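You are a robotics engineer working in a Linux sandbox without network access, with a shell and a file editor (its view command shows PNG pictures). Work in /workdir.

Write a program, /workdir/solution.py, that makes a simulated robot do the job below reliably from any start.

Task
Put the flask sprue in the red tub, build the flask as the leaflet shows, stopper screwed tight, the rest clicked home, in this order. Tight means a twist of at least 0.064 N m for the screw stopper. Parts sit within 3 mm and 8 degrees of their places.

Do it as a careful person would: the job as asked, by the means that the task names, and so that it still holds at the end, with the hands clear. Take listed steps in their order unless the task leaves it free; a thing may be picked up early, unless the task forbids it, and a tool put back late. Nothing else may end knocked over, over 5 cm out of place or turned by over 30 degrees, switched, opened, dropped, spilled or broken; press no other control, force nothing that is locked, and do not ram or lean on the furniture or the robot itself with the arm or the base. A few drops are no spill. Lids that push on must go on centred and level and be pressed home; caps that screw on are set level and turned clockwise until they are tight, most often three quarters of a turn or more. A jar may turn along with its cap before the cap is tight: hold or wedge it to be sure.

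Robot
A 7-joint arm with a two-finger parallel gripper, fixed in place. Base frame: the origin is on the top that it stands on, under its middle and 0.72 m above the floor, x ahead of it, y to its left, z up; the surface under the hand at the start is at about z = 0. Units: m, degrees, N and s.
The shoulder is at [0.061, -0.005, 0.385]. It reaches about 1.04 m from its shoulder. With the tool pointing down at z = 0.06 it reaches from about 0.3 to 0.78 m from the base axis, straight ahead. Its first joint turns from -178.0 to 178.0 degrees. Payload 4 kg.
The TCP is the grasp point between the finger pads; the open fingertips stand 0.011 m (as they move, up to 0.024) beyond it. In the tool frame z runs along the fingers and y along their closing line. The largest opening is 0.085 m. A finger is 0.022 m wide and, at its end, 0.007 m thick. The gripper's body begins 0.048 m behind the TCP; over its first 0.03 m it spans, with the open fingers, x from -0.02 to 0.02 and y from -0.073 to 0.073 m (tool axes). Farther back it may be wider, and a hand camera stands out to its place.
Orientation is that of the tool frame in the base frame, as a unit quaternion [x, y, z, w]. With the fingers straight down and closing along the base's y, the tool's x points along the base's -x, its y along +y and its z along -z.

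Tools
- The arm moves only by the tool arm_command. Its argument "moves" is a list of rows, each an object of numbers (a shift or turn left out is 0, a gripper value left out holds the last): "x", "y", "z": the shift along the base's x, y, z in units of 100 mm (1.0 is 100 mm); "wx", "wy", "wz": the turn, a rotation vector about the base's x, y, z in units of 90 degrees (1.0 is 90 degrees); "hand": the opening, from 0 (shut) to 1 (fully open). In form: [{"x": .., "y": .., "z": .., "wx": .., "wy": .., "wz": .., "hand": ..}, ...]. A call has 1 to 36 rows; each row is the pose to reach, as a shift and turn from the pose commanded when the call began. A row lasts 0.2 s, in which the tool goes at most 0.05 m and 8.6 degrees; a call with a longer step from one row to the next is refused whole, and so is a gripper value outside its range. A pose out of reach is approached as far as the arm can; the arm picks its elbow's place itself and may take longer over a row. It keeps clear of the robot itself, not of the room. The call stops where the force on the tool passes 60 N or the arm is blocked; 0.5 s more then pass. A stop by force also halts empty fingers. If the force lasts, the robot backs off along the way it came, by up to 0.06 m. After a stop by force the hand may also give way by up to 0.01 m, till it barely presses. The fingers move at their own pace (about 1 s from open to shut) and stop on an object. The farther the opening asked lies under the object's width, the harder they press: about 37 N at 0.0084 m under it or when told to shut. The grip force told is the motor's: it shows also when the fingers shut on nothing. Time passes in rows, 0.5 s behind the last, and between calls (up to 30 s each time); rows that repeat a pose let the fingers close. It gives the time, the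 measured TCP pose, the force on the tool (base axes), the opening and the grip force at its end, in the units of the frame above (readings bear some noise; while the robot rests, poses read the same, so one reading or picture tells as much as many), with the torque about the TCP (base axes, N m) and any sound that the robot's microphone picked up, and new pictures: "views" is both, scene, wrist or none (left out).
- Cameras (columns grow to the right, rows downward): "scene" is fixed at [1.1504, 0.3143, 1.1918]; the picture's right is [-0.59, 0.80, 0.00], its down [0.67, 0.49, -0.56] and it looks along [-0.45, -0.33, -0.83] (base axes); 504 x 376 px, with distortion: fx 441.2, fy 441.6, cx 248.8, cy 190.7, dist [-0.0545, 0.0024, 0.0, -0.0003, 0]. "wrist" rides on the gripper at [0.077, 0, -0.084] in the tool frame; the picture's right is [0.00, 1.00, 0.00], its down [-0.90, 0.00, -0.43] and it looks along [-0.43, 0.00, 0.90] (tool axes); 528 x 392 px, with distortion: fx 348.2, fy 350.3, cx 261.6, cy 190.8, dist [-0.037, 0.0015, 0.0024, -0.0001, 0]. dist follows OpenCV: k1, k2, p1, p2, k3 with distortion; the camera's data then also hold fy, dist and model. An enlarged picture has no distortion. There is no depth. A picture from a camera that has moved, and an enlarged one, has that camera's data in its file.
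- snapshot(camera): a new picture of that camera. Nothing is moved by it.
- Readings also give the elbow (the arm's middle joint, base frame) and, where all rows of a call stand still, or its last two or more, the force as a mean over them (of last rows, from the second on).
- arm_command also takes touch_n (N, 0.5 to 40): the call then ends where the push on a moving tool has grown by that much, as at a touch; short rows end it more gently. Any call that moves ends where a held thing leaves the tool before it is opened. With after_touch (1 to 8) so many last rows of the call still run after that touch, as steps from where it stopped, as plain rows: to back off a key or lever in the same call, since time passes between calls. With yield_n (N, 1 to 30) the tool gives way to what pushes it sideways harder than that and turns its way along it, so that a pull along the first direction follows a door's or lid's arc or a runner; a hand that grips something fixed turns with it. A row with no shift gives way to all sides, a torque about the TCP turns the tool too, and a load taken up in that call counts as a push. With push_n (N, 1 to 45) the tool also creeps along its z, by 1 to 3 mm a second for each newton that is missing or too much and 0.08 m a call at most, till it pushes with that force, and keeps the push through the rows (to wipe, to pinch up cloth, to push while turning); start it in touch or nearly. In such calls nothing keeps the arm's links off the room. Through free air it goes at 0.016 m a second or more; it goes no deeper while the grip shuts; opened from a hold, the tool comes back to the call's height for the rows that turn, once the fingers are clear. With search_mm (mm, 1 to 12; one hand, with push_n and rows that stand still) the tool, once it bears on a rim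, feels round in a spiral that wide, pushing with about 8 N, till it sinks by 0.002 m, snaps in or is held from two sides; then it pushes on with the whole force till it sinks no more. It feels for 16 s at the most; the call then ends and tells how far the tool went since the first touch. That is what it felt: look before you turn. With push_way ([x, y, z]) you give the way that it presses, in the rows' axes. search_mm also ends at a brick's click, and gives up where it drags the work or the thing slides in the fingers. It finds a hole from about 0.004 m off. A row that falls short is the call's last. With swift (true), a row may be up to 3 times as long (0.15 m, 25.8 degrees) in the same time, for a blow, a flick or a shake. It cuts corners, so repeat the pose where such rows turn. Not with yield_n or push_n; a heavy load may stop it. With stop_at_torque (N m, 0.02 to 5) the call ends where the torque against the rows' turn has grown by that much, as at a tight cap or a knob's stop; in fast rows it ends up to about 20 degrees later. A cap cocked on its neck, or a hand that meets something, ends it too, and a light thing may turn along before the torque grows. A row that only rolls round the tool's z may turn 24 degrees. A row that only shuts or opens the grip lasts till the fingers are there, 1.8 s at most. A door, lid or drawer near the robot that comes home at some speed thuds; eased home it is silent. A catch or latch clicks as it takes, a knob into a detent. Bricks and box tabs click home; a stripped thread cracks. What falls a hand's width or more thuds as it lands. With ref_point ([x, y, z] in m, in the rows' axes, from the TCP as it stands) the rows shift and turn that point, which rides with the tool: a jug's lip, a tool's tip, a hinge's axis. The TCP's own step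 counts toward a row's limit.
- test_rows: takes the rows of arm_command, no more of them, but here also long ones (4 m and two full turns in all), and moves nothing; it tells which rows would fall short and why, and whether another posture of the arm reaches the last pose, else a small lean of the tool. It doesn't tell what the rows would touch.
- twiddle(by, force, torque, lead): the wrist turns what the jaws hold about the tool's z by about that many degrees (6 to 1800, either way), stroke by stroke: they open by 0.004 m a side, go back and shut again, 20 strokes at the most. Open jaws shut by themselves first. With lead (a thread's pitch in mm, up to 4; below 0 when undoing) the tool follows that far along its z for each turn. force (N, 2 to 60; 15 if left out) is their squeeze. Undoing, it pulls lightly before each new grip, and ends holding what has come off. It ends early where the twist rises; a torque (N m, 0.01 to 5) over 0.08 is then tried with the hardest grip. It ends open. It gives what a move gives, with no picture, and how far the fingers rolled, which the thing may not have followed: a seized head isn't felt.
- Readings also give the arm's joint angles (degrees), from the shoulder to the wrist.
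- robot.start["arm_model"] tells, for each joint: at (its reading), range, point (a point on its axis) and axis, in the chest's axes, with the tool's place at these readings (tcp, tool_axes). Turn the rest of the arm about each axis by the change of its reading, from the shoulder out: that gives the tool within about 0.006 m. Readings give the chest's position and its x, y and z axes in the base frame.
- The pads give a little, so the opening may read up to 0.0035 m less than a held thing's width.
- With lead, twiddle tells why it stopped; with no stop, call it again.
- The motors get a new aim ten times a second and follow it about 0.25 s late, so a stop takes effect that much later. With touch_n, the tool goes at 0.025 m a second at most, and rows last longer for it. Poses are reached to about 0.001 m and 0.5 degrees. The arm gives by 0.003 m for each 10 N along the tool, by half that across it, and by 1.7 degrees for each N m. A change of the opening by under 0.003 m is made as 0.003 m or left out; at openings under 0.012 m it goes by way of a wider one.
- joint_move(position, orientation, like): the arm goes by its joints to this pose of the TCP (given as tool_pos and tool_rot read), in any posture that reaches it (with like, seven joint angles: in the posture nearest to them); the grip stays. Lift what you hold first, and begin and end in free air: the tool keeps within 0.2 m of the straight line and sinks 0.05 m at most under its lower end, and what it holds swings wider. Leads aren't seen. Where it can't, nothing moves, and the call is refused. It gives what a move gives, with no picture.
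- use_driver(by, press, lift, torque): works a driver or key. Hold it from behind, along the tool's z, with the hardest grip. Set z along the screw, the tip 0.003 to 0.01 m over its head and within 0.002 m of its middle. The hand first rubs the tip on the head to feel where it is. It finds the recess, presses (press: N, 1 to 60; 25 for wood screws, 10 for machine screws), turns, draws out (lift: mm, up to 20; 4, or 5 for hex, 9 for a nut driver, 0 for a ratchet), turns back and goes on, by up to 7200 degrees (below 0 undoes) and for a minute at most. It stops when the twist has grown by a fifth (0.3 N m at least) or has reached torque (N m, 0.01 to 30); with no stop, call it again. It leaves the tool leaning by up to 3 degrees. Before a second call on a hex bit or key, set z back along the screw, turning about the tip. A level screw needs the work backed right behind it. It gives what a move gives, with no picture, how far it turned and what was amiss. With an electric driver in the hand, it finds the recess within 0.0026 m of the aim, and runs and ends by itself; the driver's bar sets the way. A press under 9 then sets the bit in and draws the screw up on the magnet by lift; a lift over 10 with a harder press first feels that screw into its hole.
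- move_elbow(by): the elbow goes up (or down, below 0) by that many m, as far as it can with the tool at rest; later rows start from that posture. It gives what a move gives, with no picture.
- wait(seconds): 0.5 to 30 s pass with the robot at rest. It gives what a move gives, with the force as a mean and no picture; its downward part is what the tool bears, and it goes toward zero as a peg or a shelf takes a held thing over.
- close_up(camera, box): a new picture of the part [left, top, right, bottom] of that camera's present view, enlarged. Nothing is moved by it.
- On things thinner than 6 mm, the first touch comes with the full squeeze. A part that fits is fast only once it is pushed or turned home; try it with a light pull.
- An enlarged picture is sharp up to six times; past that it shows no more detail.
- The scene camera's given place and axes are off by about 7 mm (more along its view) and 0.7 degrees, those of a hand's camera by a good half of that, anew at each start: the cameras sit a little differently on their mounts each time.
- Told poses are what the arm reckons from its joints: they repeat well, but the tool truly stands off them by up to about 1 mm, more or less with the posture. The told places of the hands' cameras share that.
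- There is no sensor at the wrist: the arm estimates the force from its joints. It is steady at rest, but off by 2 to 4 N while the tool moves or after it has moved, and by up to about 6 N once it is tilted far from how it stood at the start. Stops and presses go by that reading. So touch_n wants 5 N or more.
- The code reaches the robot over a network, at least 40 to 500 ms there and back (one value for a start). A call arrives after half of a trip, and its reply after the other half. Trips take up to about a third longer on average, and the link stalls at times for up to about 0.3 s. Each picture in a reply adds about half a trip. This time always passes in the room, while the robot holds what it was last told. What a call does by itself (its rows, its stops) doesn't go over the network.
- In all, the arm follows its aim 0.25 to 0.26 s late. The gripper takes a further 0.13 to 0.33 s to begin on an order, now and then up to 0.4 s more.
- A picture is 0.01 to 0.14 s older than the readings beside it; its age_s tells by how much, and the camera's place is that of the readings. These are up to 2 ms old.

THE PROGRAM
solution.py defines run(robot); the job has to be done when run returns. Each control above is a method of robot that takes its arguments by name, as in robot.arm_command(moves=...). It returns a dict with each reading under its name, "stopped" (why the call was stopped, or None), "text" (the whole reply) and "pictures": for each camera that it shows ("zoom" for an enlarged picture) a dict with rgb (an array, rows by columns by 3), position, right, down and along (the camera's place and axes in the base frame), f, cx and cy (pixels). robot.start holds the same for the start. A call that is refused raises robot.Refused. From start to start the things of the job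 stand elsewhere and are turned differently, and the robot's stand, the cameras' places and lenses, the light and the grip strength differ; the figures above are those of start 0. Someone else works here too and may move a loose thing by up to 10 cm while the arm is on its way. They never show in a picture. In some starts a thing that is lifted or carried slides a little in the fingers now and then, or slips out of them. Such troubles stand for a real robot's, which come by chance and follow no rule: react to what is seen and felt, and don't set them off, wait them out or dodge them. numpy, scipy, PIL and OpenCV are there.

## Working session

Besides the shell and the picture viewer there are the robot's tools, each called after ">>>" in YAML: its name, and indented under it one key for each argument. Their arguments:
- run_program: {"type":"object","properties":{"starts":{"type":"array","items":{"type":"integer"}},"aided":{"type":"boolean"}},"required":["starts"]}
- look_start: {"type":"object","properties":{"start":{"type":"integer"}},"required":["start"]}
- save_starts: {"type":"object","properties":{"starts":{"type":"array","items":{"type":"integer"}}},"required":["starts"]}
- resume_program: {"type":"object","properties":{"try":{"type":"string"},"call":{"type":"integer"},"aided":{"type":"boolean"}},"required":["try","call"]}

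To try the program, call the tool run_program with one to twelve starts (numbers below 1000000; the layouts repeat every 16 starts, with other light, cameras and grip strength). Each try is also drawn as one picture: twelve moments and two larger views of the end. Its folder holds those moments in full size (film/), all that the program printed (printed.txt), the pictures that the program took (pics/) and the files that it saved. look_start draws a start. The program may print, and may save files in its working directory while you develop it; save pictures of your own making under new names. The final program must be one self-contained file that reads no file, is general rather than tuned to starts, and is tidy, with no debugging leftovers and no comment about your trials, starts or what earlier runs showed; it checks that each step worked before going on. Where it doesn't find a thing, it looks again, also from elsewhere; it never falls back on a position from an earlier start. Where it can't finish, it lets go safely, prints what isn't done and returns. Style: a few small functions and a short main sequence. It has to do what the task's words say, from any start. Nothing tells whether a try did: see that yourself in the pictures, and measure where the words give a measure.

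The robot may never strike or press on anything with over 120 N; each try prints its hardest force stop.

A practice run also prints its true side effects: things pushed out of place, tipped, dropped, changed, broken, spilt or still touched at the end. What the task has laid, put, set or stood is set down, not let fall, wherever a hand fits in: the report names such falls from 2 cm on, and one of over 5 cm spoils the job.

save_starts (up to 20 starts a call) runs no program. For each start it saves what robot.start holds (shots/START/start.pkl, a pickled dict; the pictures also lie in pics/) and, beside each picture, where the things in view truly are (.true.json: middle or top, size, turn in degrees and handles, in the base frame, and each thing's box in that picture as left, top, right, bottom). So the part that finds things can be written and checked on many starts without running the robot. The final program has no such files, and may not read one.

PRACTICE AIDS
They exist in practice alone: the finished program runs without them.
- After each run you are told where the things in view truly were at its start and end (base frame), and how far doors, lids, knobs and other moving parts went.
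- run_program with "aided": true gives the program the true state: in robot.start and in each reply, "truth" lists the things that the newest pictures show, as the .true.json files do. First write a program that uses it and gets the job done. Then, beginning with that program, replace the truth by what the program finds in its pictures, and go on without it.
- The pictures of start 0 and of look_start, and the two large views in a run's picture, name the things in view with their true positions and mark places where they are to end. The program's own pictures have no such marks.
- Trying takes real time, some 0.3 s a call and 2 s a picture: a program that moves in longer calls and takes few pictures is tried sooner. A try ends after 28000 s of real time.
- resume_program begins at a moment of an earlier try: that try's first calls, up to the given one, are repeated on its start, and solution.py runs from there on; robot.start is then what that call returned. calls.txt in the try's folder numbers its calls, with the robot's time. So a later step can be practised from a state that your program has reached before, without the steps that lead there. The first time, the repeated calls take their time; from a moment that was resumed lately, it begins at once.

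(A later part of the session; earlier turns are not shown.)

```bash
cd /workdir && wc -l src/*.py && cat src/00_head.py src/10_geom.py src/20_arm.py
```

```text
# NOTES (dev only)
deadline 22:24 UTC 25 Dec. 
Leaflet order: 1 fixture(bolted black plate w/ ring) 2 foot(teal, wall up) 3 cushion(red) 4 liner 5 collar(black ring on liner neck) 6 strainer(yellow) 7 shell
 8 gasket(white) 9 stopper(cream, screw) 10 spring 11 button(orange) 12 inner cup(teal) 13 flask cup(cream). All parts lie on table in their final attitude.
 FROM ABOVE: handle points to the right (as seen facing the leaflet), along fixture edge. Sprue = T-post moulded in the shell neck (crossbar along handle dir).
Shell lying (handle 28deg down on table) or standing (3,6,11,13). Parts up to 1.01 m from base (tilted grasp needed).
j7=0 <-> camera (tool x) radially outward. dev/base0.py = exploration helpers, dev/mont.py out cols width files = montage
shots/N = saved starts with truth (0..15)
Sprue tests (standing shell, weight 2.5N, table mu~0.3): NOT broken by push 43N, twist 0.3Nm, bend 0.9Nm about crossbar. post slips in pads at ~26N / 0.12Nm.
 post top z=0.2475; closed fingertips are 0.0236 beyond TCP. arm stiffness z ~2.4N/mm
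Profiles mm (r,z): foot base r49 z0-8, wall 41.4-43.2 top20, floor~5, inner ring 21.8-24.2 top14.2 | cushion r20.5 chamf 19@20 dish 13@20,12@17 | liner r39, shoulder flat r27.2@155.3, neck r19 top169 inner 14.8/16.2
 collar 27/19.4 h10 | strainer flange 19.1 z30-36,18.2@37, inner13, body14.4 | spring 6.6/4.2 h20 | inner cup 25, 23.2@30 | gasket 22/16.4 h8 | stopper r21 z11-25 recess 12.4/11.4 floor20 hole7
 button 11, 10@16 | cup 34.6 z0-22, 28.8@50, 27.1@52.  Fixture bolts at +-53.2mm (bright hex tops z~8) -> hand-eye calibration targets (need lateral offsets too).
close_up returns no readings. Real time ~0.25 s per sim s + 2 s/picture. Elbow wanders when rolling the tool in rows; joint_move(like) resets.
   90 src/00_head.py
  116 src/10_geom.py
   86 src/20_arm.py
  167 src/30_plan.py
  176 src/40_see.py
  168 src/45_find.py
  182 src/50_handle.py
  321 src/60_job.py
 1306 total
"""Take the sprue out of the flask's shell, put it in the tub and build the flask on its fixture."""
import contextlib
import itertools
import re
from dataclasses import dataclass

import cv2
import numpy as np
from scipy.optimize import least_squares
from scipy.spatial.transform import Rotation


class Trouble(Exception):
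    """A step did not work."""


# ---------------------------------------------------------------- the parts

# Ranges of brightness, redness and blueness, counted from those of the table.
COLOURS = {
    "wood": [(-0.9, 0.45), (-0.07, 0.08), (-0.11, 0.08)],
    "red": [(-1.6, 0.2), (0.33, 0.9), (-0.06, 0.25)],
    "orange": [(-0.6, 0.6), (0.12, 0.5), (-0.5, -0.02)],
    "yellow": [(-0.7, 0.8), (-0.15, 0.14), (-0.9, -0.22)],
    "teal": [(-1.0, 0.55), (-0.9, -0.27), (0.1, 0.35)],
    "mint": [(-0.1, 0.9), (-0.7, -0.27), (0.1, 0.35)],
    "white": [(0.3, 1.2), (-0.25, -0.08), (-0.02, 0.3)],
    "paper": [(-0.5, 0.8), (-0.22, -0.09), (0.04, 0.25)],
    "black": [(-2.5, -0.15), (-0.24, -0.08), (0.1, 0.3)],
    "steel": [(-2.5, 1.2), (-0.25, -0.1), (0.12, 0.3)],
}


@dataclass
class Part:
    """A turned part. Its section is in mm; entry, release and seat count from the table, all else from its underside."""
    colour: str
    section: list
    width: float            # across the place where it is gripped
    tip: float              # height of the fingertips in that grip
    entry: float            # where it first meets the flask
    seat: float             # where it is home
    release: float = 0.0    # where it is let go, if the fingers cannot follow it home
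    aside: float = 0.0      # from its axis to the grip, if it is taken by its wall
    play: float = 0.014     # how much wider the hand opens round it
    snap: float = 0.0       # the push that clicks it home
    press: float = None     # the opening at which the fingertips bear on its top
    yaws: tuple = tuple(range(0, 360, 15))      # the ways round that the hand may take it

    def __post_init__(self):
        self.section = np.array(self.section) / 1000
        self.radius, self.height = self.section.max(axis=0)
        self.sharp = 0.07 if self.height > 0.18 else 0.12
        self.release, self.opening = self.release or self.seat, min(self.width + self.play, 0.085)


PARTS = {
    "foot": Part("teal", [(0, 0), (49, 0), (49, 8), (43.2, 8), (43.2, 20), (41.4, 20), (41.4, 4), (24.2, 4),
                          (24.2, 14.2), (21.8, 14.2), (21.8, 4), (0, 4)],
                 width=0.0042, tip=0.0097, entry=0.013, seat=0.006, aside=0.0422, play=0.01),
    "cushion": Part("red", [(0, 0), (20.5, 0), (20.5, 18.5), (19, 20), (13, 20), (12, 17), (0, 17)],
                    width=0.041, tip=0.006, entry=0.0205, seat=0.010, release=0.0145, press=0.022),
    "liner": Part("steel", [(0, 0), (39, 0), (39, 131), (37, 141), (33, 149), (27.2, 155.3), (19, 155.3), (19, 169),
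                            (16.2, 169), (14.8, 167.5), (14.8, 156), (36, 130), (36, 10), (0, 10)],
                  width=0.038, tip=0.157, entry=0.031, seat=0.0225),
    "collar": Part("black", [(19.4, 0), (27, 0), (27, 10), (19.4, 10)],
                   width=0.0105, tip=0.002, entry=0.1915, seat=0.178, release=0.1895, aside=0.0217, play=0.01, press=0.042),
    "strainer": Part("yellow", [(0, 0), (14.4, 0), (14.4, 30), (19.1, 30), (19.1, 36), (18.2, 37), (13, 37), (13, 2), (0, 2)],
                     width=0.038, tip=0.023, entry=0.1915, seat=0.1615, release=0.166, press=0.022),
    "shell": Part("mint", [(45, 0), (48, 0), (48, 138), (46.3, 150), (43.2, 160), (39, 170), (34.4, 178.5), (31, 178.5),
                           (31, 185), (29.5, 186.5), (25.5, 186.5), (25.5, 195), (24.2, 195), (22.3, 192.5), (22.3, 185.5),
                           (20.6, 185), (20.6, 179), (31, 174), (45, 138)],
                  width=0.0515, tip=0.1875, entry=0.199, seat=0.014, snap=26.0, press=0.042,
                  yaws=(60, 75, 90, 105, 120, 240, 255, 270, 285, 300)),
    "gasket": Part("white", [(16.4, 0), (22, 0), (22, 8), (16.4, 8)],
                   width=0.0092, tip=0.0013, entry=0.209, seat=0.199, release=0.2077, aside=0.0174, play=0.008, snap=30.0, press=0.021),
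    "stopper": Part("white", [(0, 0), (16, 0), (16, 11), (21, 11), (21, 25), (12.4, 25), (11.4, 24), (11.4, 20), (7, 20),
                              (7, 10), (0, 10)],
                    width=0.042, tip=0.0125, entry=0.209, seat=0.2005, release=0.2065),
    "spring": Part("steel", [(4.2, 0), (6.6, 0), (6.6, 20), (4.2, 20)],
                   width=0.013, tip=0.009, entry=0.226, seat=0.211, release=0.2165),
    "button": Part("orange", [(0, 0), (11, 0), (11, 15), (10, 16), (0, 16)],
                   width=0.022, tip=0.007, entry=0.231, seat=0.220, snap=15.0, press=0.0),
    "inner cup": Part("teal", [(0, 0), (25, 0), (25, 28.2), (23.2, 30), (0, 30)],
                      width=0.050, tip=0.012, entry=0.236, seat=0.209, press=0.0),
    "cup": Part("white", [(0, 0), (34.6, 0), (34.6, 22), (28.8, 38), (28.8, 50), (27.1, 52), (0, 52)],
                width=0.069, tip=0.009, entry=0.239, seat=0.194, snap=15.0, press=0.0),
}


# ---------------------------------------------------------------- geometry

UP = np.array([0.0, 0.0, 1.0])
SHOULDER = np.array([0.06, 0.0, 0.385])
UPPER_ARM, FOREARM, HAND = 0.4208, 0.3143, 0.3095
CAMERA_AT = np.array([0.077, 0.0, -0.0845])
CAMERA_AXES = np.array([[0.0, -0.903, -0.43], [1.0, 0.0, 0.0], [0.0, -0.43, 0.903]])


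def turn(axis, degrees):
    axis = np.asarray(axis, float)
    return Rotation.from_rotvec(axis / np.linalg.norm(axis) * np.radians(degrees)).as_matrix()


def heading(degrees):
    return np.array([np.cos(np.radians(degrees)), np.sin(np.radians(degrees)), 0.0])


def bearing(vector):
    return np.degrees(np.arctan2(vector[1], vector[0]))


def wrap(degrees):
    return (degrees + 180.0) % 360.0 - 180.0


def attitude(yaw, lean=0.0):
    """Tool axes with a level closing line, the camera towards yaw and the fingers leaning that way."""
    out, s, c = heading(yaw), np.sin(np.radians(lean)), np.cos(np.radians(lean))
    return np.column_stack([c * out + s * UP, [out[1], -out[0], 0.0], s * out - c * UP])


def yaw_and_lean(axes):
    yaw = bearing(axes[:, 1]) + 90.0
    return yaw, np.degrees(np.arctan2(axes[:, 2] @ heading(yaw), -axes[2, 2]))


class Thing:
    """Where a thing is: the middle of its underside and its axes. Tilted by 90 degrees, its top points along its yaw."""

    def __init__(self, at, yaw=0.0, tilt=0.0, spin=0.0, axes=None):
        self.at = np.array(at, float)
        self.axes = turn(UP, yaw) @ turn([0, 1, 0], tilt) @ turn(UP, spin) if axes is None else axes
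        self.lying = abs(self.axes[2, 2]) < 0.7
        self.yaw = bearing(self.axes[:, 2 if self.lying else 0])

    def point(self, height):
        return self.at + height * self.axes[:, 2]

    def seen_from(self, position, axes):
        return Thing(axes.T @ (self.at - position), axes=axes.T @ self.axes)

    def carried_to(self, position, axes):
        return Thing(position + axes @ self.at, axes=axes @ self.axes)


def carrying(hold, place):
    """The tool pose at which a thing, held so, is at this place."""
    axes = place.axes @ hold.axes.T
    return place.at - axes @ hold.at, axes


def fingertip(opening):
    """How far the fingertips stand beyond the TCP at this opening."""
    return np.sqrt(0.0575 ** 2 - (opening / 2 - 0.0057) ** 2) - 0.0328


def posture(position, axes, like=(0.0,) * 7):
    """The joint angles for this tool pose with the elbow up and the wrist turned most like that."""
    arm = position - HAND * axes[:, 2] - SHOULDER
    span = np.linalg.norm(arm)
    bend = np.arccos(np.clip((span ** 2 - UPPER_ARM ** 2 - FOREARM ** 2) / (2 * UPPER_ARM * FOREARM), -1.0, 1.0))
    lift = np.arccos(arm[2] / span) - np.arctan2(FOREARM * np.sin(bend), UPPER_ARM + FOREARM * np.cos(bend))
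    local = attitude(bearing(arm), 180.0 - np.degrees(lift + bend)).T @ axes
    wrists = [np.degrees([np.arctan2(side * local[1, 2], -side * local[0, 2]),
                          side * np.arccos(np.clip(local[2, 2], -1.0, 1.0)),
                          np.arctan2(side * local[2, 1], side * local[2, 0])]) for side in (1, -1)]
    wrist = min(wrists, key=lambda angles: abs(angles[0] - like[4]))
    return np.r_[bearing(arm), np.degrees(lift), 0.0, np.degrees(bend), wrist]


def stance(joints):
    """Tool position, tool axes, elbow and wrist at these joint angles."""
    angles = np.radians(joints) * [1, 1, -1, 1, -1, 1, -1]
    axes, points = np.eye(3), [SHOULDER]
    for length, pair in zip((UPPER_ARM, FOREARM, HAND), angles[:6].reshape(3, 2)):
        axes = axes @ Rotation.from_euler("ZY", pair).as_matrix()
        points.append(points[-1] + length * axes[:, 2])
    return points[3], axes @ turn(UP, 180.0 - joints[6]), points[1], points[2]


def within_reach(position, axes):
    """The nearest position on the same level at which the wrist is neither too far nor too near."""
    arm = position - HAND * axes[:, 2] - SHOULDER
    least, most = np.sqrt(np.maximum(np.array([0.272, 0.724]) ** 2 - arm[2] ** 2, 0.01))
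    out = np.hypot(arm[0], arm[1])
    return position + heading(bearing(arm)) * (np.clip(out, least, most) - out)


def supple(position, axes, margin=0.0):
    """Whether the wrist's joints stay clear of their ends at this pose."""
    return (np.abs(posture(position, axes)[4:]) < np.array([170.0, 114.0, 170.0]) - margin).all()


def reachable(position, axes):
    """Whether the tool can take this pose and rise from it."""
    return all(np.allclose(within_reach(p, axes), p) and supple(p, axes, [20, 3, 3]) for p in (position, position + 0.06 * UP))


def line(start, end, step):
    """The poses from one pose to another, close enough together to be the rows of a move."""
    shift, spin = end[0] - start[0], Rotation.from_matrix(end[1] @ start[1].T).as_rotvec()
    count = int(max(np.linalg.norm(shift) / step, np.degrees(np.linalg.norm(spin)) / 7.5)) + 1
    return [(start[0] + shift * k, Rotation.from_rotvec(spin * k).as_matrix() @ start[1]) for k in np.arange(1, count + 1) / count]


# ---------------------------------------------------------------- the arm

class Arm:
    """The robot's controls in metres and tool axes, with the latest readings and sounds."""

    def __init__(self, robot):
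        self.robot, self.heard, self.mount, self.lens = robot, [], np.zeros(6), robot.start["pictures"]["wrist"]
        self.holding, self.hold, self.asked = None, None, 0.085
        self.read(robot.start)

    def read(self, reply):
        self.position = np.array(reply["tool_pos"])
        self.axes = Rotation.from_quat(reply["tool_rot"]).as_matrix()
        self.force = np.array(reply["wrist_force"])
        self.opening, self.squeeze, self.joints = reply["grip_width"], reply["finger_force"], reply["joint angles"]
        self.stopped = reply["stopped"] or ("out of reach" if "out of reach" in reply["text"] else None)
        self.heard += re.findall(r"heard: (.*)", reply["text"])
        return reply

    def follow(self, poses, opening=None, step=0.04, **options):
        """Pass through the poses along straight lines. False if the arm was stopped on the way."""
        self.asked = self.asked if opening is None else opening
        poses = [pose for leg in zip([(self.position, self.axes), *poses], poses) for pose in line(*leg, step)]
        for first in range(0, len(poses), 36):
            rows = []
            for position, axes in poses[first:first + 36]:
                spin = Rotation.from_matrix(axes @ self.axes.T).as_rotvec(degrees=True)
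                numbers = np.r_[(position - self.position) * 10, spin / 90].tolist()
                rows.append(dict(zip(("x", "y", "z", "wx", "wy", "wz"), numbers)))
                if opening is not None:
                    rows[-1]["hand"] = float(np.clip(opening / 0.085, 0.0, 1.0))
            self.read(self.robot.arm_command(moves=rows, **options))
            if self.stopped:
                return False
        return True

    def move(self, position, axes=None, step=0.03, **options):
        return self.follow([(position, self.axes if axes is None else axes)], step=step, **options)

    def settle(self, position, axes):
        """Go there, then make up for what the arm fell short."""
        return self.move(position, axes) and self.move(position, axes)

    def rise(self, by, **options):
        return self.move(self.position + by * UP, **options)

    def grip(self, opening):
        self.follow([(self.position, self.axes)], opening=opening)

    def gripping(self):
        return self.opening > self.asked + 0.002

    def has_heard(self, sound):
        return any(sound in sounds for sounds in self.heard)

    def push(self, force, rows=6, **options):
        """Press straight down with this force."""
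        self.follow([(self.position, self.axes)] * rows, push_n=force, push_way=[0, 0, -1], **options)

    def swing(self, goal):
        """Go to this posture by the joints, in short legs, so that the elbow stays up."""
        way = np.abs(goal - self.joints)
        there = way.max() < 12 and np.linalg.norm(stance(goal)[0] - self.position) < 0.01
        for joints in () if there else np.linspace(self.joints, goal, int(way[:6].max() / 50) + 2)[1:]:
            position, axes = stance(joints)[:2]
            try:
                self.read(self.robot.joint_move(position=position.tolist(), like=joints.tolist(),
                                                orientation=Rotation.from_matrix(axes).as_quat().tolist()))
            except self.robot.Refused:
                self.move(position, axes)
            if self.stopped:
                return False
        return True

    def look(self, at=None, size=0.0):
        """A picture from the hand's camera, enlarged to show a ball of this size round that point."""
        rows, across = self.lens["rgb"].shape[:2]
        box = np.array([0, 0, across, rows])
        if at is not None:
            seen = (at - self.position - self.axes @ CAMERA_AT) @ self.axes @ CAMERA_AXES
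            half = np.clip(self.lens["f"] * size / 2 / seen[2] / rows, 0.085, 0.5) * box[2:]
            middle = np.clip(seen[:2] / seen[2] * self.lens["f"] + box[2:] / 2, half, box[2:] - half)
            box = np.r_[middle - half, middle + half].astype(int)
        return View(self.robot.close_up(camera="wrist", box=box.tolist())["pictures"]["zoom"], self)
```

```bash
cd /workdir && cat src/30_plan.py src/40_see.py
```

```text
# ---------------------------------------------------------------- room to move

ENOUGH = 0.005
STAND = ([(0.06, 0.0, 0.055, 0.42), (-0.07, 0.165, 0.04, 2.0), (0.0, 0.0, 0.125, 0.06)]
         + [(0.085, y, 0.028, 0.1) for y in np.linspace(-0.12, 0.2, 17)]
         + [(x, y, 0.028, 0.1) for x in np.linspace(-0.08, 0.06, 8) for y in (-0.12, 0.2)])


def columns(name, thing):
    """Upright cylinders (x, y, radius, top) that cover the thing; with the leaflet, the wall behind it too."""
    if name == "leaflet":
        spots = [(-0.012 - back, b, 0.018, 0.04 + 0.235 * min(1, back / 0.14))
                 for back in np.linspace(0, 0.17, 8) for b in np.linspace(-0.2, 0.2, 17)]
        spots += [(-0.24, b, 0.04, 2.0) for b in np.linspace(-0.7, 0.7, 29)]
    elif name == "tub":
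        spots = [(a, b, 0.013, 0.046) for a in np.linspace(-0.047, 0.047, 7) for b in np.linspace(-0.047, 0.047, 7)]
    elif name == "fixture":
        spots = [(a, b, 0.012, 0.0105 if min(abs(a), abs(b)) > 0.05 else 0.006)
                 for a in np.linspace(-0.055, 0.055, 8) for b in np.linspace(-0.055, 0.055, 8)] + [(0, 0, 0.056, 0.013)]
    elif name == "shell" and thing.lying:
        spots = ([(a, b, 0.025, 0.097) for a in np.linspace(0.018, 0.135, 7) for b in (-0.024, 0.024)]
                 + [(0.15, 0, 0.042, 0.09), (0.172, 0, 0.03, 0.078)]
                 + [(a, 0, 0.007, 0.053) for a in np.linspace(0.2, 0.245, 6)]
                 + [(a, b, 0.015, 0.04) for a in np.linspace(0.055, 0.13, 5) for b in (-0.066, 0.066)])
    elif thing.lying:
        part = PARTS[name]
        spots = [(a, 0, part.radius, 2 * part.radius) for a in np.linspace(0.1, 0.9, 5) * part.height]
    elif name == "shell":
        spots = [(0, 0, 0.049, 0.17), (0, 0, 0.038, 0.187), (0, 0, 0.03, 0.195), (0, 0, 0.006, 0.248),
                 (0.06, 0, 0.012, 0.143), (0.078, 0, 0.012, 0.143)]
    elif name == "liner":
        spots = [(0, 0, 0.039, 0.156), (0, 0, 0.02, 0.169)]
    else:
        spots = [(0, 0, PARTS[name].radius, PARTS[name].height)]
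    ahead, left, base = heading(thing.yaw), heading(thing.yaw + 90), 0.0 if thing.lying else thing.at[2]
    return [(*(thing.at + a * ahead + b * left)[:2], radius, base + top) for a, b, radius, top in spots]


def obstacles(things, but=()):
    return np.array(STAND + [c for name, thing in things.items() if name not in but for c in columns(name, thing)])


def hand_balls(opening):
    """Balls (x, y, z, radius) in the tool frame that cover the fingers, the gripper, the cameras and the wrist."""
    tip, half = fingertip(opening), opening / 2
    finger = [(half + 0.006, tip - back, 0.0065) for back in (0.006, 0.016, 0.027)]
    finger += [(half + 0.017, tip - 0.047, 0.012), (0.034 + 0.62 * half, -0.052, 0.013), (0.048 + 0.25 * half, -0.075, 0.013)]
    balls = [(x, side * y, z, radius) for y, z, radius in finger for x in (-0.006, 0.006) for side in (-1, 1)]
    balls += [(0, y, -0.07, 0.021) for y in (-0.018, 0.018)] + [(0.06, y, -0.148, 0.026) for y in (-0.022, 0.022)]
    balls += [(-0.044, 0, -0.102, 0.02), (0.084, 0, -0.095, 0.02), (0, 0, -0.125, 0.04)]
    return np.array(balls + [(0, 0, z, 0.045) for z in (-0.17, -0.215, -0.26, -0.31)])


def gap(balls, blocks):
    """The least distance between the balls and the cylinders."""
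    across = np.hypot(balls[:, None, 0] - blocks[:, 0], balls[:, None, 1] - blocks[:, 1]) - blocks[:, 2]
    return (np.maximum(across, balls[:, None, 2] - blocks[:, 3]) - balls[:, None, 3]).min()


def room(position, axes, opening, blocks):
    """How far hand and forearm stay from the obstacles, and all but the fingers from the table."""
    elbow, wrist = stance(posture(position, axes))[2:]
    balls = hand_balls(opening)
    balls[:, :3] = position + balls[:, :3] @ axes.T
    balls = np.vstack([balls, np.c_[np.linspace(wrist, elbow, 6), np.full(6, 0.048)]])
    return min(gap(balls, blocks), (balls[12:, 2] - balls[12:, 3]).min())


def climb(position, axes, height):
    """Poses straight up to this height, drawn in where the arm is too short, as far as the wrist can follow."""
    levels = np.linspace(position[2], height, int((height - position[2]) / 0.035) + 2)
    poses = [(within_reach(np.r_[position[:2], z], axes), axes) for z in levels]
    return poses[:1] + list(itertools.takewhile(lambda pose: supple(*pose), poses[1:]))


def raised(joints, height):
    """This posture with the shoulder lifted until the tool is about that high."""
    reach = stance(joints)[0] - SHOULDER
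    wanted, now = np.degrees(np.arcsin(np.clip([height - SHOULDER[2], reach[2]] / np.linalg.norm(reach), -1.0, 1.0)))
    return joints - max(wanted - now, 0.0) * np.eye(7)[1]


def travel(arm, position, axes, blocks, opening=None):
    """Rise, swing over everything and come down at the pose."""
    widest, load = max(arm.opening, opening or 0.0), load_balls(arm.holding, arm.hold)

    def clearance(at, turned):
        balls = np.c_[at + load[:, :3] @ turned.T, load[:, 3]]
        return min((balls[:, 2] - balls[:, 3]).min(), gap(balls, blocks), room(at, turned, widest, blocks), 0.02)

    best = -np.inf
    for height in max(arm.position[2], position[2]) + np.arange(0.0, 0.5, 0.02):
        ways = climb(arm.position, arm.axes, height), climb(position, axes, height)[::-1]
        ends = posture(*ways[0][-1], arm.joints), posture(*ways[1][0])
        over = [raised(end, height) for end in ends]
        least = min(clearance(*stance(joints)[:2]) for joints in np.linspace(*over, 24))
        if least > best + 0.002:
            best, (up, down), postures = least, ways, [ends[0], *over, ends[1]]
        if best > 0.0175:
            break
    if not (arm.follow(up[1:]) and all(map(arm.swing, postures)) and arm.follow(down, None if arm.holding else opening)):
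        raise Trouble(f"the arm was stopped on its way: {arm.stopped}")


def load_balls(name, hold):
    """Balls in the tool frame that cover what the hand holds."""
    if name not in PARTS:
        return np.array([[0.0, 0.0, 0.01, 0.035 if name else 0.015]])
    part = PARTS[name]
    balls = [(*hold.point(height), part.radius) for height in np.linspace(part.radius, max(part.radius, part.tip), 4)]
    return np.array(balls + ([(*hold.point(0.09), 0.088)] if name == "shell" else []))


def grip_pose(part, thing, yaw, lean):
    """Where the tool stands when it holds the part. Yaw and lean count in the part's own axes."""
    axes, side = attitude(yaw, lean), 1.0 if lean >= 0 else -1.0
    beyond = np.interp(abs(lean), [0, 45, 65, 80], [-0.011, -0.001, 0.004, 0.013])
    corner = part.tip * UP + side * beyond * heading(yaw)
    position = corner + axes @ [side * 0.011, part.aside, -fingertip(part.width)]
    return thing.at + thing.axes @ position, thing.axes @ axes


def ease(pose, opening, blocks):
    """The room round the hand, as far as it matters, less a little for a twisted wrist."""
    if not reachable(*pose):
        return -1.0
    return min(room(*pose, opening, blocks), 0.018) - 1e-5 * np.abs(posture(*pose)[4::2]).sum()


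def best_grip(part, places, blocks, lean=0):
    """The easiest grip with this lean that suits all these places, as (ease, yaw, lean)."""
    yaws = [bearing(-places[0].axes[2]) + 180 * (lean < 0)] if places[0].lying else part.yaws
    return max((min(ease(grip_pose(part, place, yaw, lean), part.opening, blocks) for place in places), yaw, lean) for yaw in yaws)


def grips(name, thing, blocks):
    """The grips (ease, yaw, lean) that leave room for the hand: the roomy ones with the best lean first."""
    sizes = ((80, 85, 90, 75) if name == "shell" else (45, 55, 35)) if thing.lying else range(0, 66, 10)
    found = [grip for size in sizes
             for grip in sorted((best_grip(PARTS[name], [thing], blocks, lean) for lean in {size, -size}), reverse=True)]
    return sorted((grip for grip in found if grip[0] > 0.001), key=lambda grip: -min(grip[0], ENOUGH))


def best_turn(part, hold, spot, blocks):
    """The easiest way to have the held part stand at this spot, as (ease, place)."""
    places = [Thing(spot, yaw) for yaw in range(0, 360, 15)]
    return max(((ease(carrying(hold, place), part.opening, blocks), place) for place in places), key=lambda pair: pair[0])


def free_place(name, hold, table, blocks, near):
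    """A roomy place on the table, near these points, where the held part can be set down and taken from straight above; or None."""
    part, grid = PARTS[name], level_grid((0.12, -0.7), (0.8, 0.7), cell=0.015).reshape(-1, 3)
    spots = np.array([spot for spot in grid
                      if 0.3 < np.linalg.norm((spot - SHOULDER)[:2]) < 0.66 and inside(table, spot) > part.radius + 0.03])
    wide = blocks[:, 2] + 0.03 * (blocks[:, 3] > 0.08) + 0.04 * (name == "shell") * (blocks[:, 3] > 0.03)
    gaps = (np.linalg.norm(spots[:, None, :2] - blocks[:, :2], axis=2) - wide).min(axis=1) - part.radius
    merit = np.minimum(gaps, 0.035) - 0.02 * sum(np.linalg.norm(spots - point, axis=1) for point in near)
    best = 0.0, None
    for index in [index for index in np.argsort(-merit) if gaps[index] > 0.008][:80]:
        free, place = best_turn(part, hold, spots[index], blocks)
        free = min(free, best_grip(part, [place], blocks)[0] - ENOUGH / 2)
        best = (free, place) if free > best[0] + 0.001 else best
        if free > 1.4 * ENOUGH:
            break
    return best[1]


# ---------------------------------------------------------------- pictures

CELL = 0.002
WOOD = np.array([4.9, 0.18, -0.25])


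class View:
    """A picture with its camera, whose mount is corrected by what the arm has measured."""

    def __init__(self, picture, arm=None):
        self.picture, self.rgb, self.known = picture, picture["rgb"].astype(np.float32), {}
        self.tones = tones(cv2.GaussianBlur(self.rgb, (0, 0), 0.7))
        wooden = (np.abs(self.tones - WOOD) < [0.6, 0.09, 0.12]).all(axis=2)
        self.tones -= np.median(self.tones[wooden], axis=0) if wooden.mean() > 0.05 else WOOD
        self.remount(arm.mount if arm else np.zeros(6))
        self.free = np.ones(self.rgb.shape[:2], np.float32)
        for block in finger_blocks(arm.opening) if arm else ():
            corners = self.project(arm.position + block @ arm.axes.T)
            cv2.fillConvexPoly(self.free, cv2.convexHull(corners.astype(np.int32)), 0.0)

    def remount(self, mount):
        told = Rotation.from_matrix(np.column_stack([self.picture[key] for key in ("right", "down", "along")]))
        self.origin = self.picture["position"] + told.apply(mount[:3])
        self.axes = (told * Rotation.from_rotvec(mount[3:])).as_matrix()
        return self

    def project(self, points):
        seen = (points - self.origin) @ self.axes
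        return seen[..., :2] / np.maximum(seen[..., 2:], 0.01) * self.picture["f"] + [self.picture["cx"], self.picture["cy"]]

    def on_level(self, pixels, height):
        rays = (pixels - [self.picture["cx"], self.picture["cy"]]) / self.picture["f"] @ self.axes[:, :2].T + self.axes[:, 2]
        return self.origin + rays * (height - self.origin[2]) / rays[..., 2:]

    def likeness(self, colour):
        """For each pixel, from 0 to 1, how well it has this colour."""
        if colour not in self.known:
            low, high = np.float32(COLOURS[colour]).T
            off = np.maximum(np.maximum(low - self.tones, self.tones - high), 0) / np.float32([0.25, 0.05, 0.06])
            self.known[colour] = np.exp(-(off * off).sum(axis=2)) * self.free
        return self.known[colour]

    def sample(self, image, points):
        """The image's values at a two-dimensional array of points; zero outside the picture."""
        return cv2.remap(image, self.project(points).astype(np.float32), None, cv2.INTER_LINEAR)


def finger_blocks(opening):
    """The corners, in the tool frame, of blocks that cover the pads and their links."""
    half, tip = opening / 2, fingertip(opening)
    pad = [(0.011, half - 0.001, half + 0.009, tip), (0.012, half - 0.001, half + 0.0145, tip - 0.006),
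           (0.012, half - 0.001, half + 0.0145, tip - 0.04)]
    link = [(0.012, half + 0.006, half + 0.018, tip - 0.018), (0.018, half + 0.004, half + 0.034, tip - 0.042),
            (0.02, 0.008, half + 0.04, -0.06)]
    return [np.array([(x * deep, side * y, z) for deep, *ys, z in block for y in ys for x in (-1, 1)])
            for block in (pad, link) for side in (-1, 1)]


def tones(rgb):
    """Brightness, redness and blueness, as logarithms."""
    red, green, blue = np.moveaxis(np.log(rgb + 8.0), -1, 0)
    return np.stack([green, red - green, blue - green], axis=-1)


def level_grid(low, high, height=0.0, cell=CELL):
    x, y = np.meshgrid(np.arange(low[0], high[0], cell), np.arange(low[1], high[1], cell))
    return np.stack([x, y, np.full_like(x, height)], axis=-1)


def inside(polygon, point):
    return cv2.pointPolygonTest(polygon, (float(point[0]), float(point[1])), True)


def find_table(views):
    """The outline of the wooden top at which the first view looks, as far as the views show it."""
    aim = views[0].on_level(np.array([views[0].picture["cx"], views[0].picture["cy"]]), 0.0)
    grid = level_grid(aim - 1.0, aim + 1.0, cell=0.006)
    wood = np.max([view.sample(view.likeness("wood") * (view.tones[..., 0] > -0.35), grid) for view in views], axis=0)
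    patches = cv2.connectedComponents(cv2.morphologyEx(np.uint8(wood > 0.8), cv2.MORPH_OPEN, np.ones((5, 5))))[1]
    large = np.flatnonzero(np.bincount(patches[(np.linalg.norm(grid - aim, axis=2) < 0.4) & (patches > 0)]) > 600)
    return cv2.convexHull(grid[np.isin(patches, large)][:, :2].astype(np.float32))


def next_station(table, views):
    """The pose high over the table that shows the most of what these views show least."""
    cells = np.array([cell for cell in level_grid((-1, -1), (1, 1), cell=0.04).reshape(-1, 3)
                      if inside(table, cell) > -0.04 and 0.15 < np.linalg.norm(cell) < 1.05])

    def shows(origin, axes):
        seen = (cells - origin) @ axes
        across, down = np.abs(seen[:, 0] / seen[:, 2]), seen[:, 1] / seen[:, 2]
        return (across < 0.65) & (down > -0.5) & (down < np.where(across < 0.3, 0.5, 0.12))

    wanted = 0.25 ** sum(shows(view.origin, view.axes).astype(int) for view in views) * np.ones(len(cells))
    poses = [(SHOULDER * [1, 1, 0] + out * heading(swing) + 0.42 * UP, attitude(swing, lean))
             for out, lean in ((0.29, 0), (0.39, 15), (0.5, 20), (0.61, 20), (0.72, 25)) for swing in range(-150, 151, 6)]
    poses = [(at, axes) for at, axes in poses if room(at, axes, 0.085, np.array(STAND)) > 0.035
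             and min(inside(table, at + axes @ [0.09, side, -0.09]) for side in (-0.08, 0.08)) > 0.02
             and all(np.linalg.norm(at + axes @ CAMERA_AT - view.origin) > 0.07 for view in views)]
    return max(poses, key=lambda pose: wanted @ shows(pose[0] + pose[1] @ CAMERA_AT, pose[1] @ CAMERA_AXES))


# ---------------------------------------------------------------- fitting outlines

def outline(section, eye):
    """The visible creases and limbs of a turned part, as points and tangents in its own frame."""
    points, tangents, sides = [], [], np.roll(section, -1, axis=0) - section
    for (r, z), before, (wider, higher) in zip(section, np.roll(sides, 1, axis=0), sides):
        outs = np.array([heading(angle) for angle in np.linspace(0, 360, int(3000 * r), endpoint=False)]).reshape(-1, 3)
        facing = [up * (outs @ eye - r) - out * (eye[2] - z) for out, up in (before, (wider, higher))]
        outs = outs[(facing[0] * facing[1] < 0) | (abs(wrap(bearing((wider, higher)) - bearing(before))) > 25)]
        points += list(r * outs + z * UP)
        tangents += list(np.cross(UP, outs))
        cosine = (r + wider / higher * (eye[2] - z)) / (np.hypot(*eye[:2]) + 1e-6) if r > 0 and higher > 0 else 1.0
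        for side in (-1, 1) if abs(cosine) < 1 else ():
            out = heading(bearing(eye) + side * np.degrees(np.arccos(cosine)))
            for up in np.arange(0.001, higher, 0.002):
                points.append((r + wider / higher * up) * out + (z + up) * UP)
                tangents.append(UP + wider / higher * out)
    points, solid = np.array(points), np.zeros((1100, 300), np.uint8)
    solid = cv2.erode(cv2.fillPoly(solid, [np.int32(section * 5000 + [0, 5])], 1), np.ones((3, 3)))
    sight = (eye - points) / np.linalg.norm(eye - points, axis=1, keepdims=True)
    rays = points[:, None] + sight[:, None] * np.linspace(0.022, 0.46, 120)[:, None] ** 2
    places = np.stack([np.hypot(rays[..., 0], rays[..., 1]), rays[..., 2] + 0.001], axis=-1) * 5000
    seen = ~cv2.remap(solid, places.astype(np.float32), None, cv2.INTER_NEAREST).any(axis=1)
    return points[seen], np.array(tangents)[seen]


def edge_scores(view, section, thing, twists, blur):
    """For each small twist (shift, turn) of the thing: how well its outline then lies on edges of the picture."""
    points, tangents = (local @ thing.axes.T for local in outline(section, (view.origin - thing.at) @ thing.axes))
    free = view.sample(view.free, (thing.at + points)[None])[0] > 0.99
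    if free.sum() < 0.25 * len(free):
        return np.zeros(len(twists))
    points, tangents = points[free], tangents[free]
    along = view.project(thing.at + points + 1e-4 * tangents) - view.project(thing.at + points)
    u, v = (along / np.linalg.norm(along, axis=1, keepdims=True)).T
    smooth = cv2.GaussianBlur(tones(view.rgb), (0, 0), blur) * np.float32([0.3, 0.45, 0.45]) * blur
    right, down = cv2.Sobel(smooth, -1, 1, 0), cv2.Sobel(smooth, -1, 0, 1)
    tensor = np.dstack([(right * right).sum(2), (right * down).sum(2), (down * down).sum(2)])
    arms = points - thing.axes[:, 2] * section[:, 1].max() / 2
    moved = thing.at + points + twists[:, None, :3] + np.cross(twists[:, None, 3:], arms)
    contrast = np.sqrt(np.abs((view.sample(tensor, moved) * np.c_[v * v, -2 * u * v, u * u]).sum(axis=2)))
    return (contrast / (contrast + 0.12)).mean(axis=1)


def fit(views, section, thing, freedoms):
    """The pose, within these twists either way, at which the outline fits best, and how well it stands out."""
    pixel = np.linalg.norm(views[0].origin - thing.point(section[:, 1].max())) / views[0].picture["f"]
    freedoms, middle = np.array(freedoms, float), section[:, 1].max() / 2

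    def scores(twists, blur):
        return np.mean([edge_scores(view, section, thing, twists, max(1.0, blur / pixel)) for view in views], axis=0)

    for steps, scale in ((7 if len(freedoms) < 3 else 4, 1.0), (3, 0.25), (2, 0.07), (2, 0.02)):
        twists = np.array(list(itertools.product(np.linspace(-scale, scale, 2 * steps + 1), repeat=len(freedoms)))) @ freedoms
        best = twists[np.argmax(scores(twists, 0.5 * np.abs(twists[:, :3]).max() / steps) - 1e-3 * np.linalg.norm(twists, axis=1))]
        thing = twisted(thing, middle, best)
    around = scores(np.array(shifts(*(size * heading(angle) for size in (0.0, 0.004, 0.007) for angle in range(0, 360, 45)))), 0.0003)
    return thing, around[0] - around[8:].mean()


def twisted(thing, height, twist):
    """The thing after a small shift and a small turn about its axis's point at this height."""
    axes = Rotation.from_rotvec(twist[3:]).as_matrix() @ thing.axes
    return Thing(thing.point(height) + twist[:3] - height * axes[:, 2], axes=axes)


def shifts(*vectors):
    return [np.r_[vector, 0, 0, 0] for vector in vectors]


def turns(*vectors):
    return [np.r_[0, 0, 0, vector] for vector in vectors]
```

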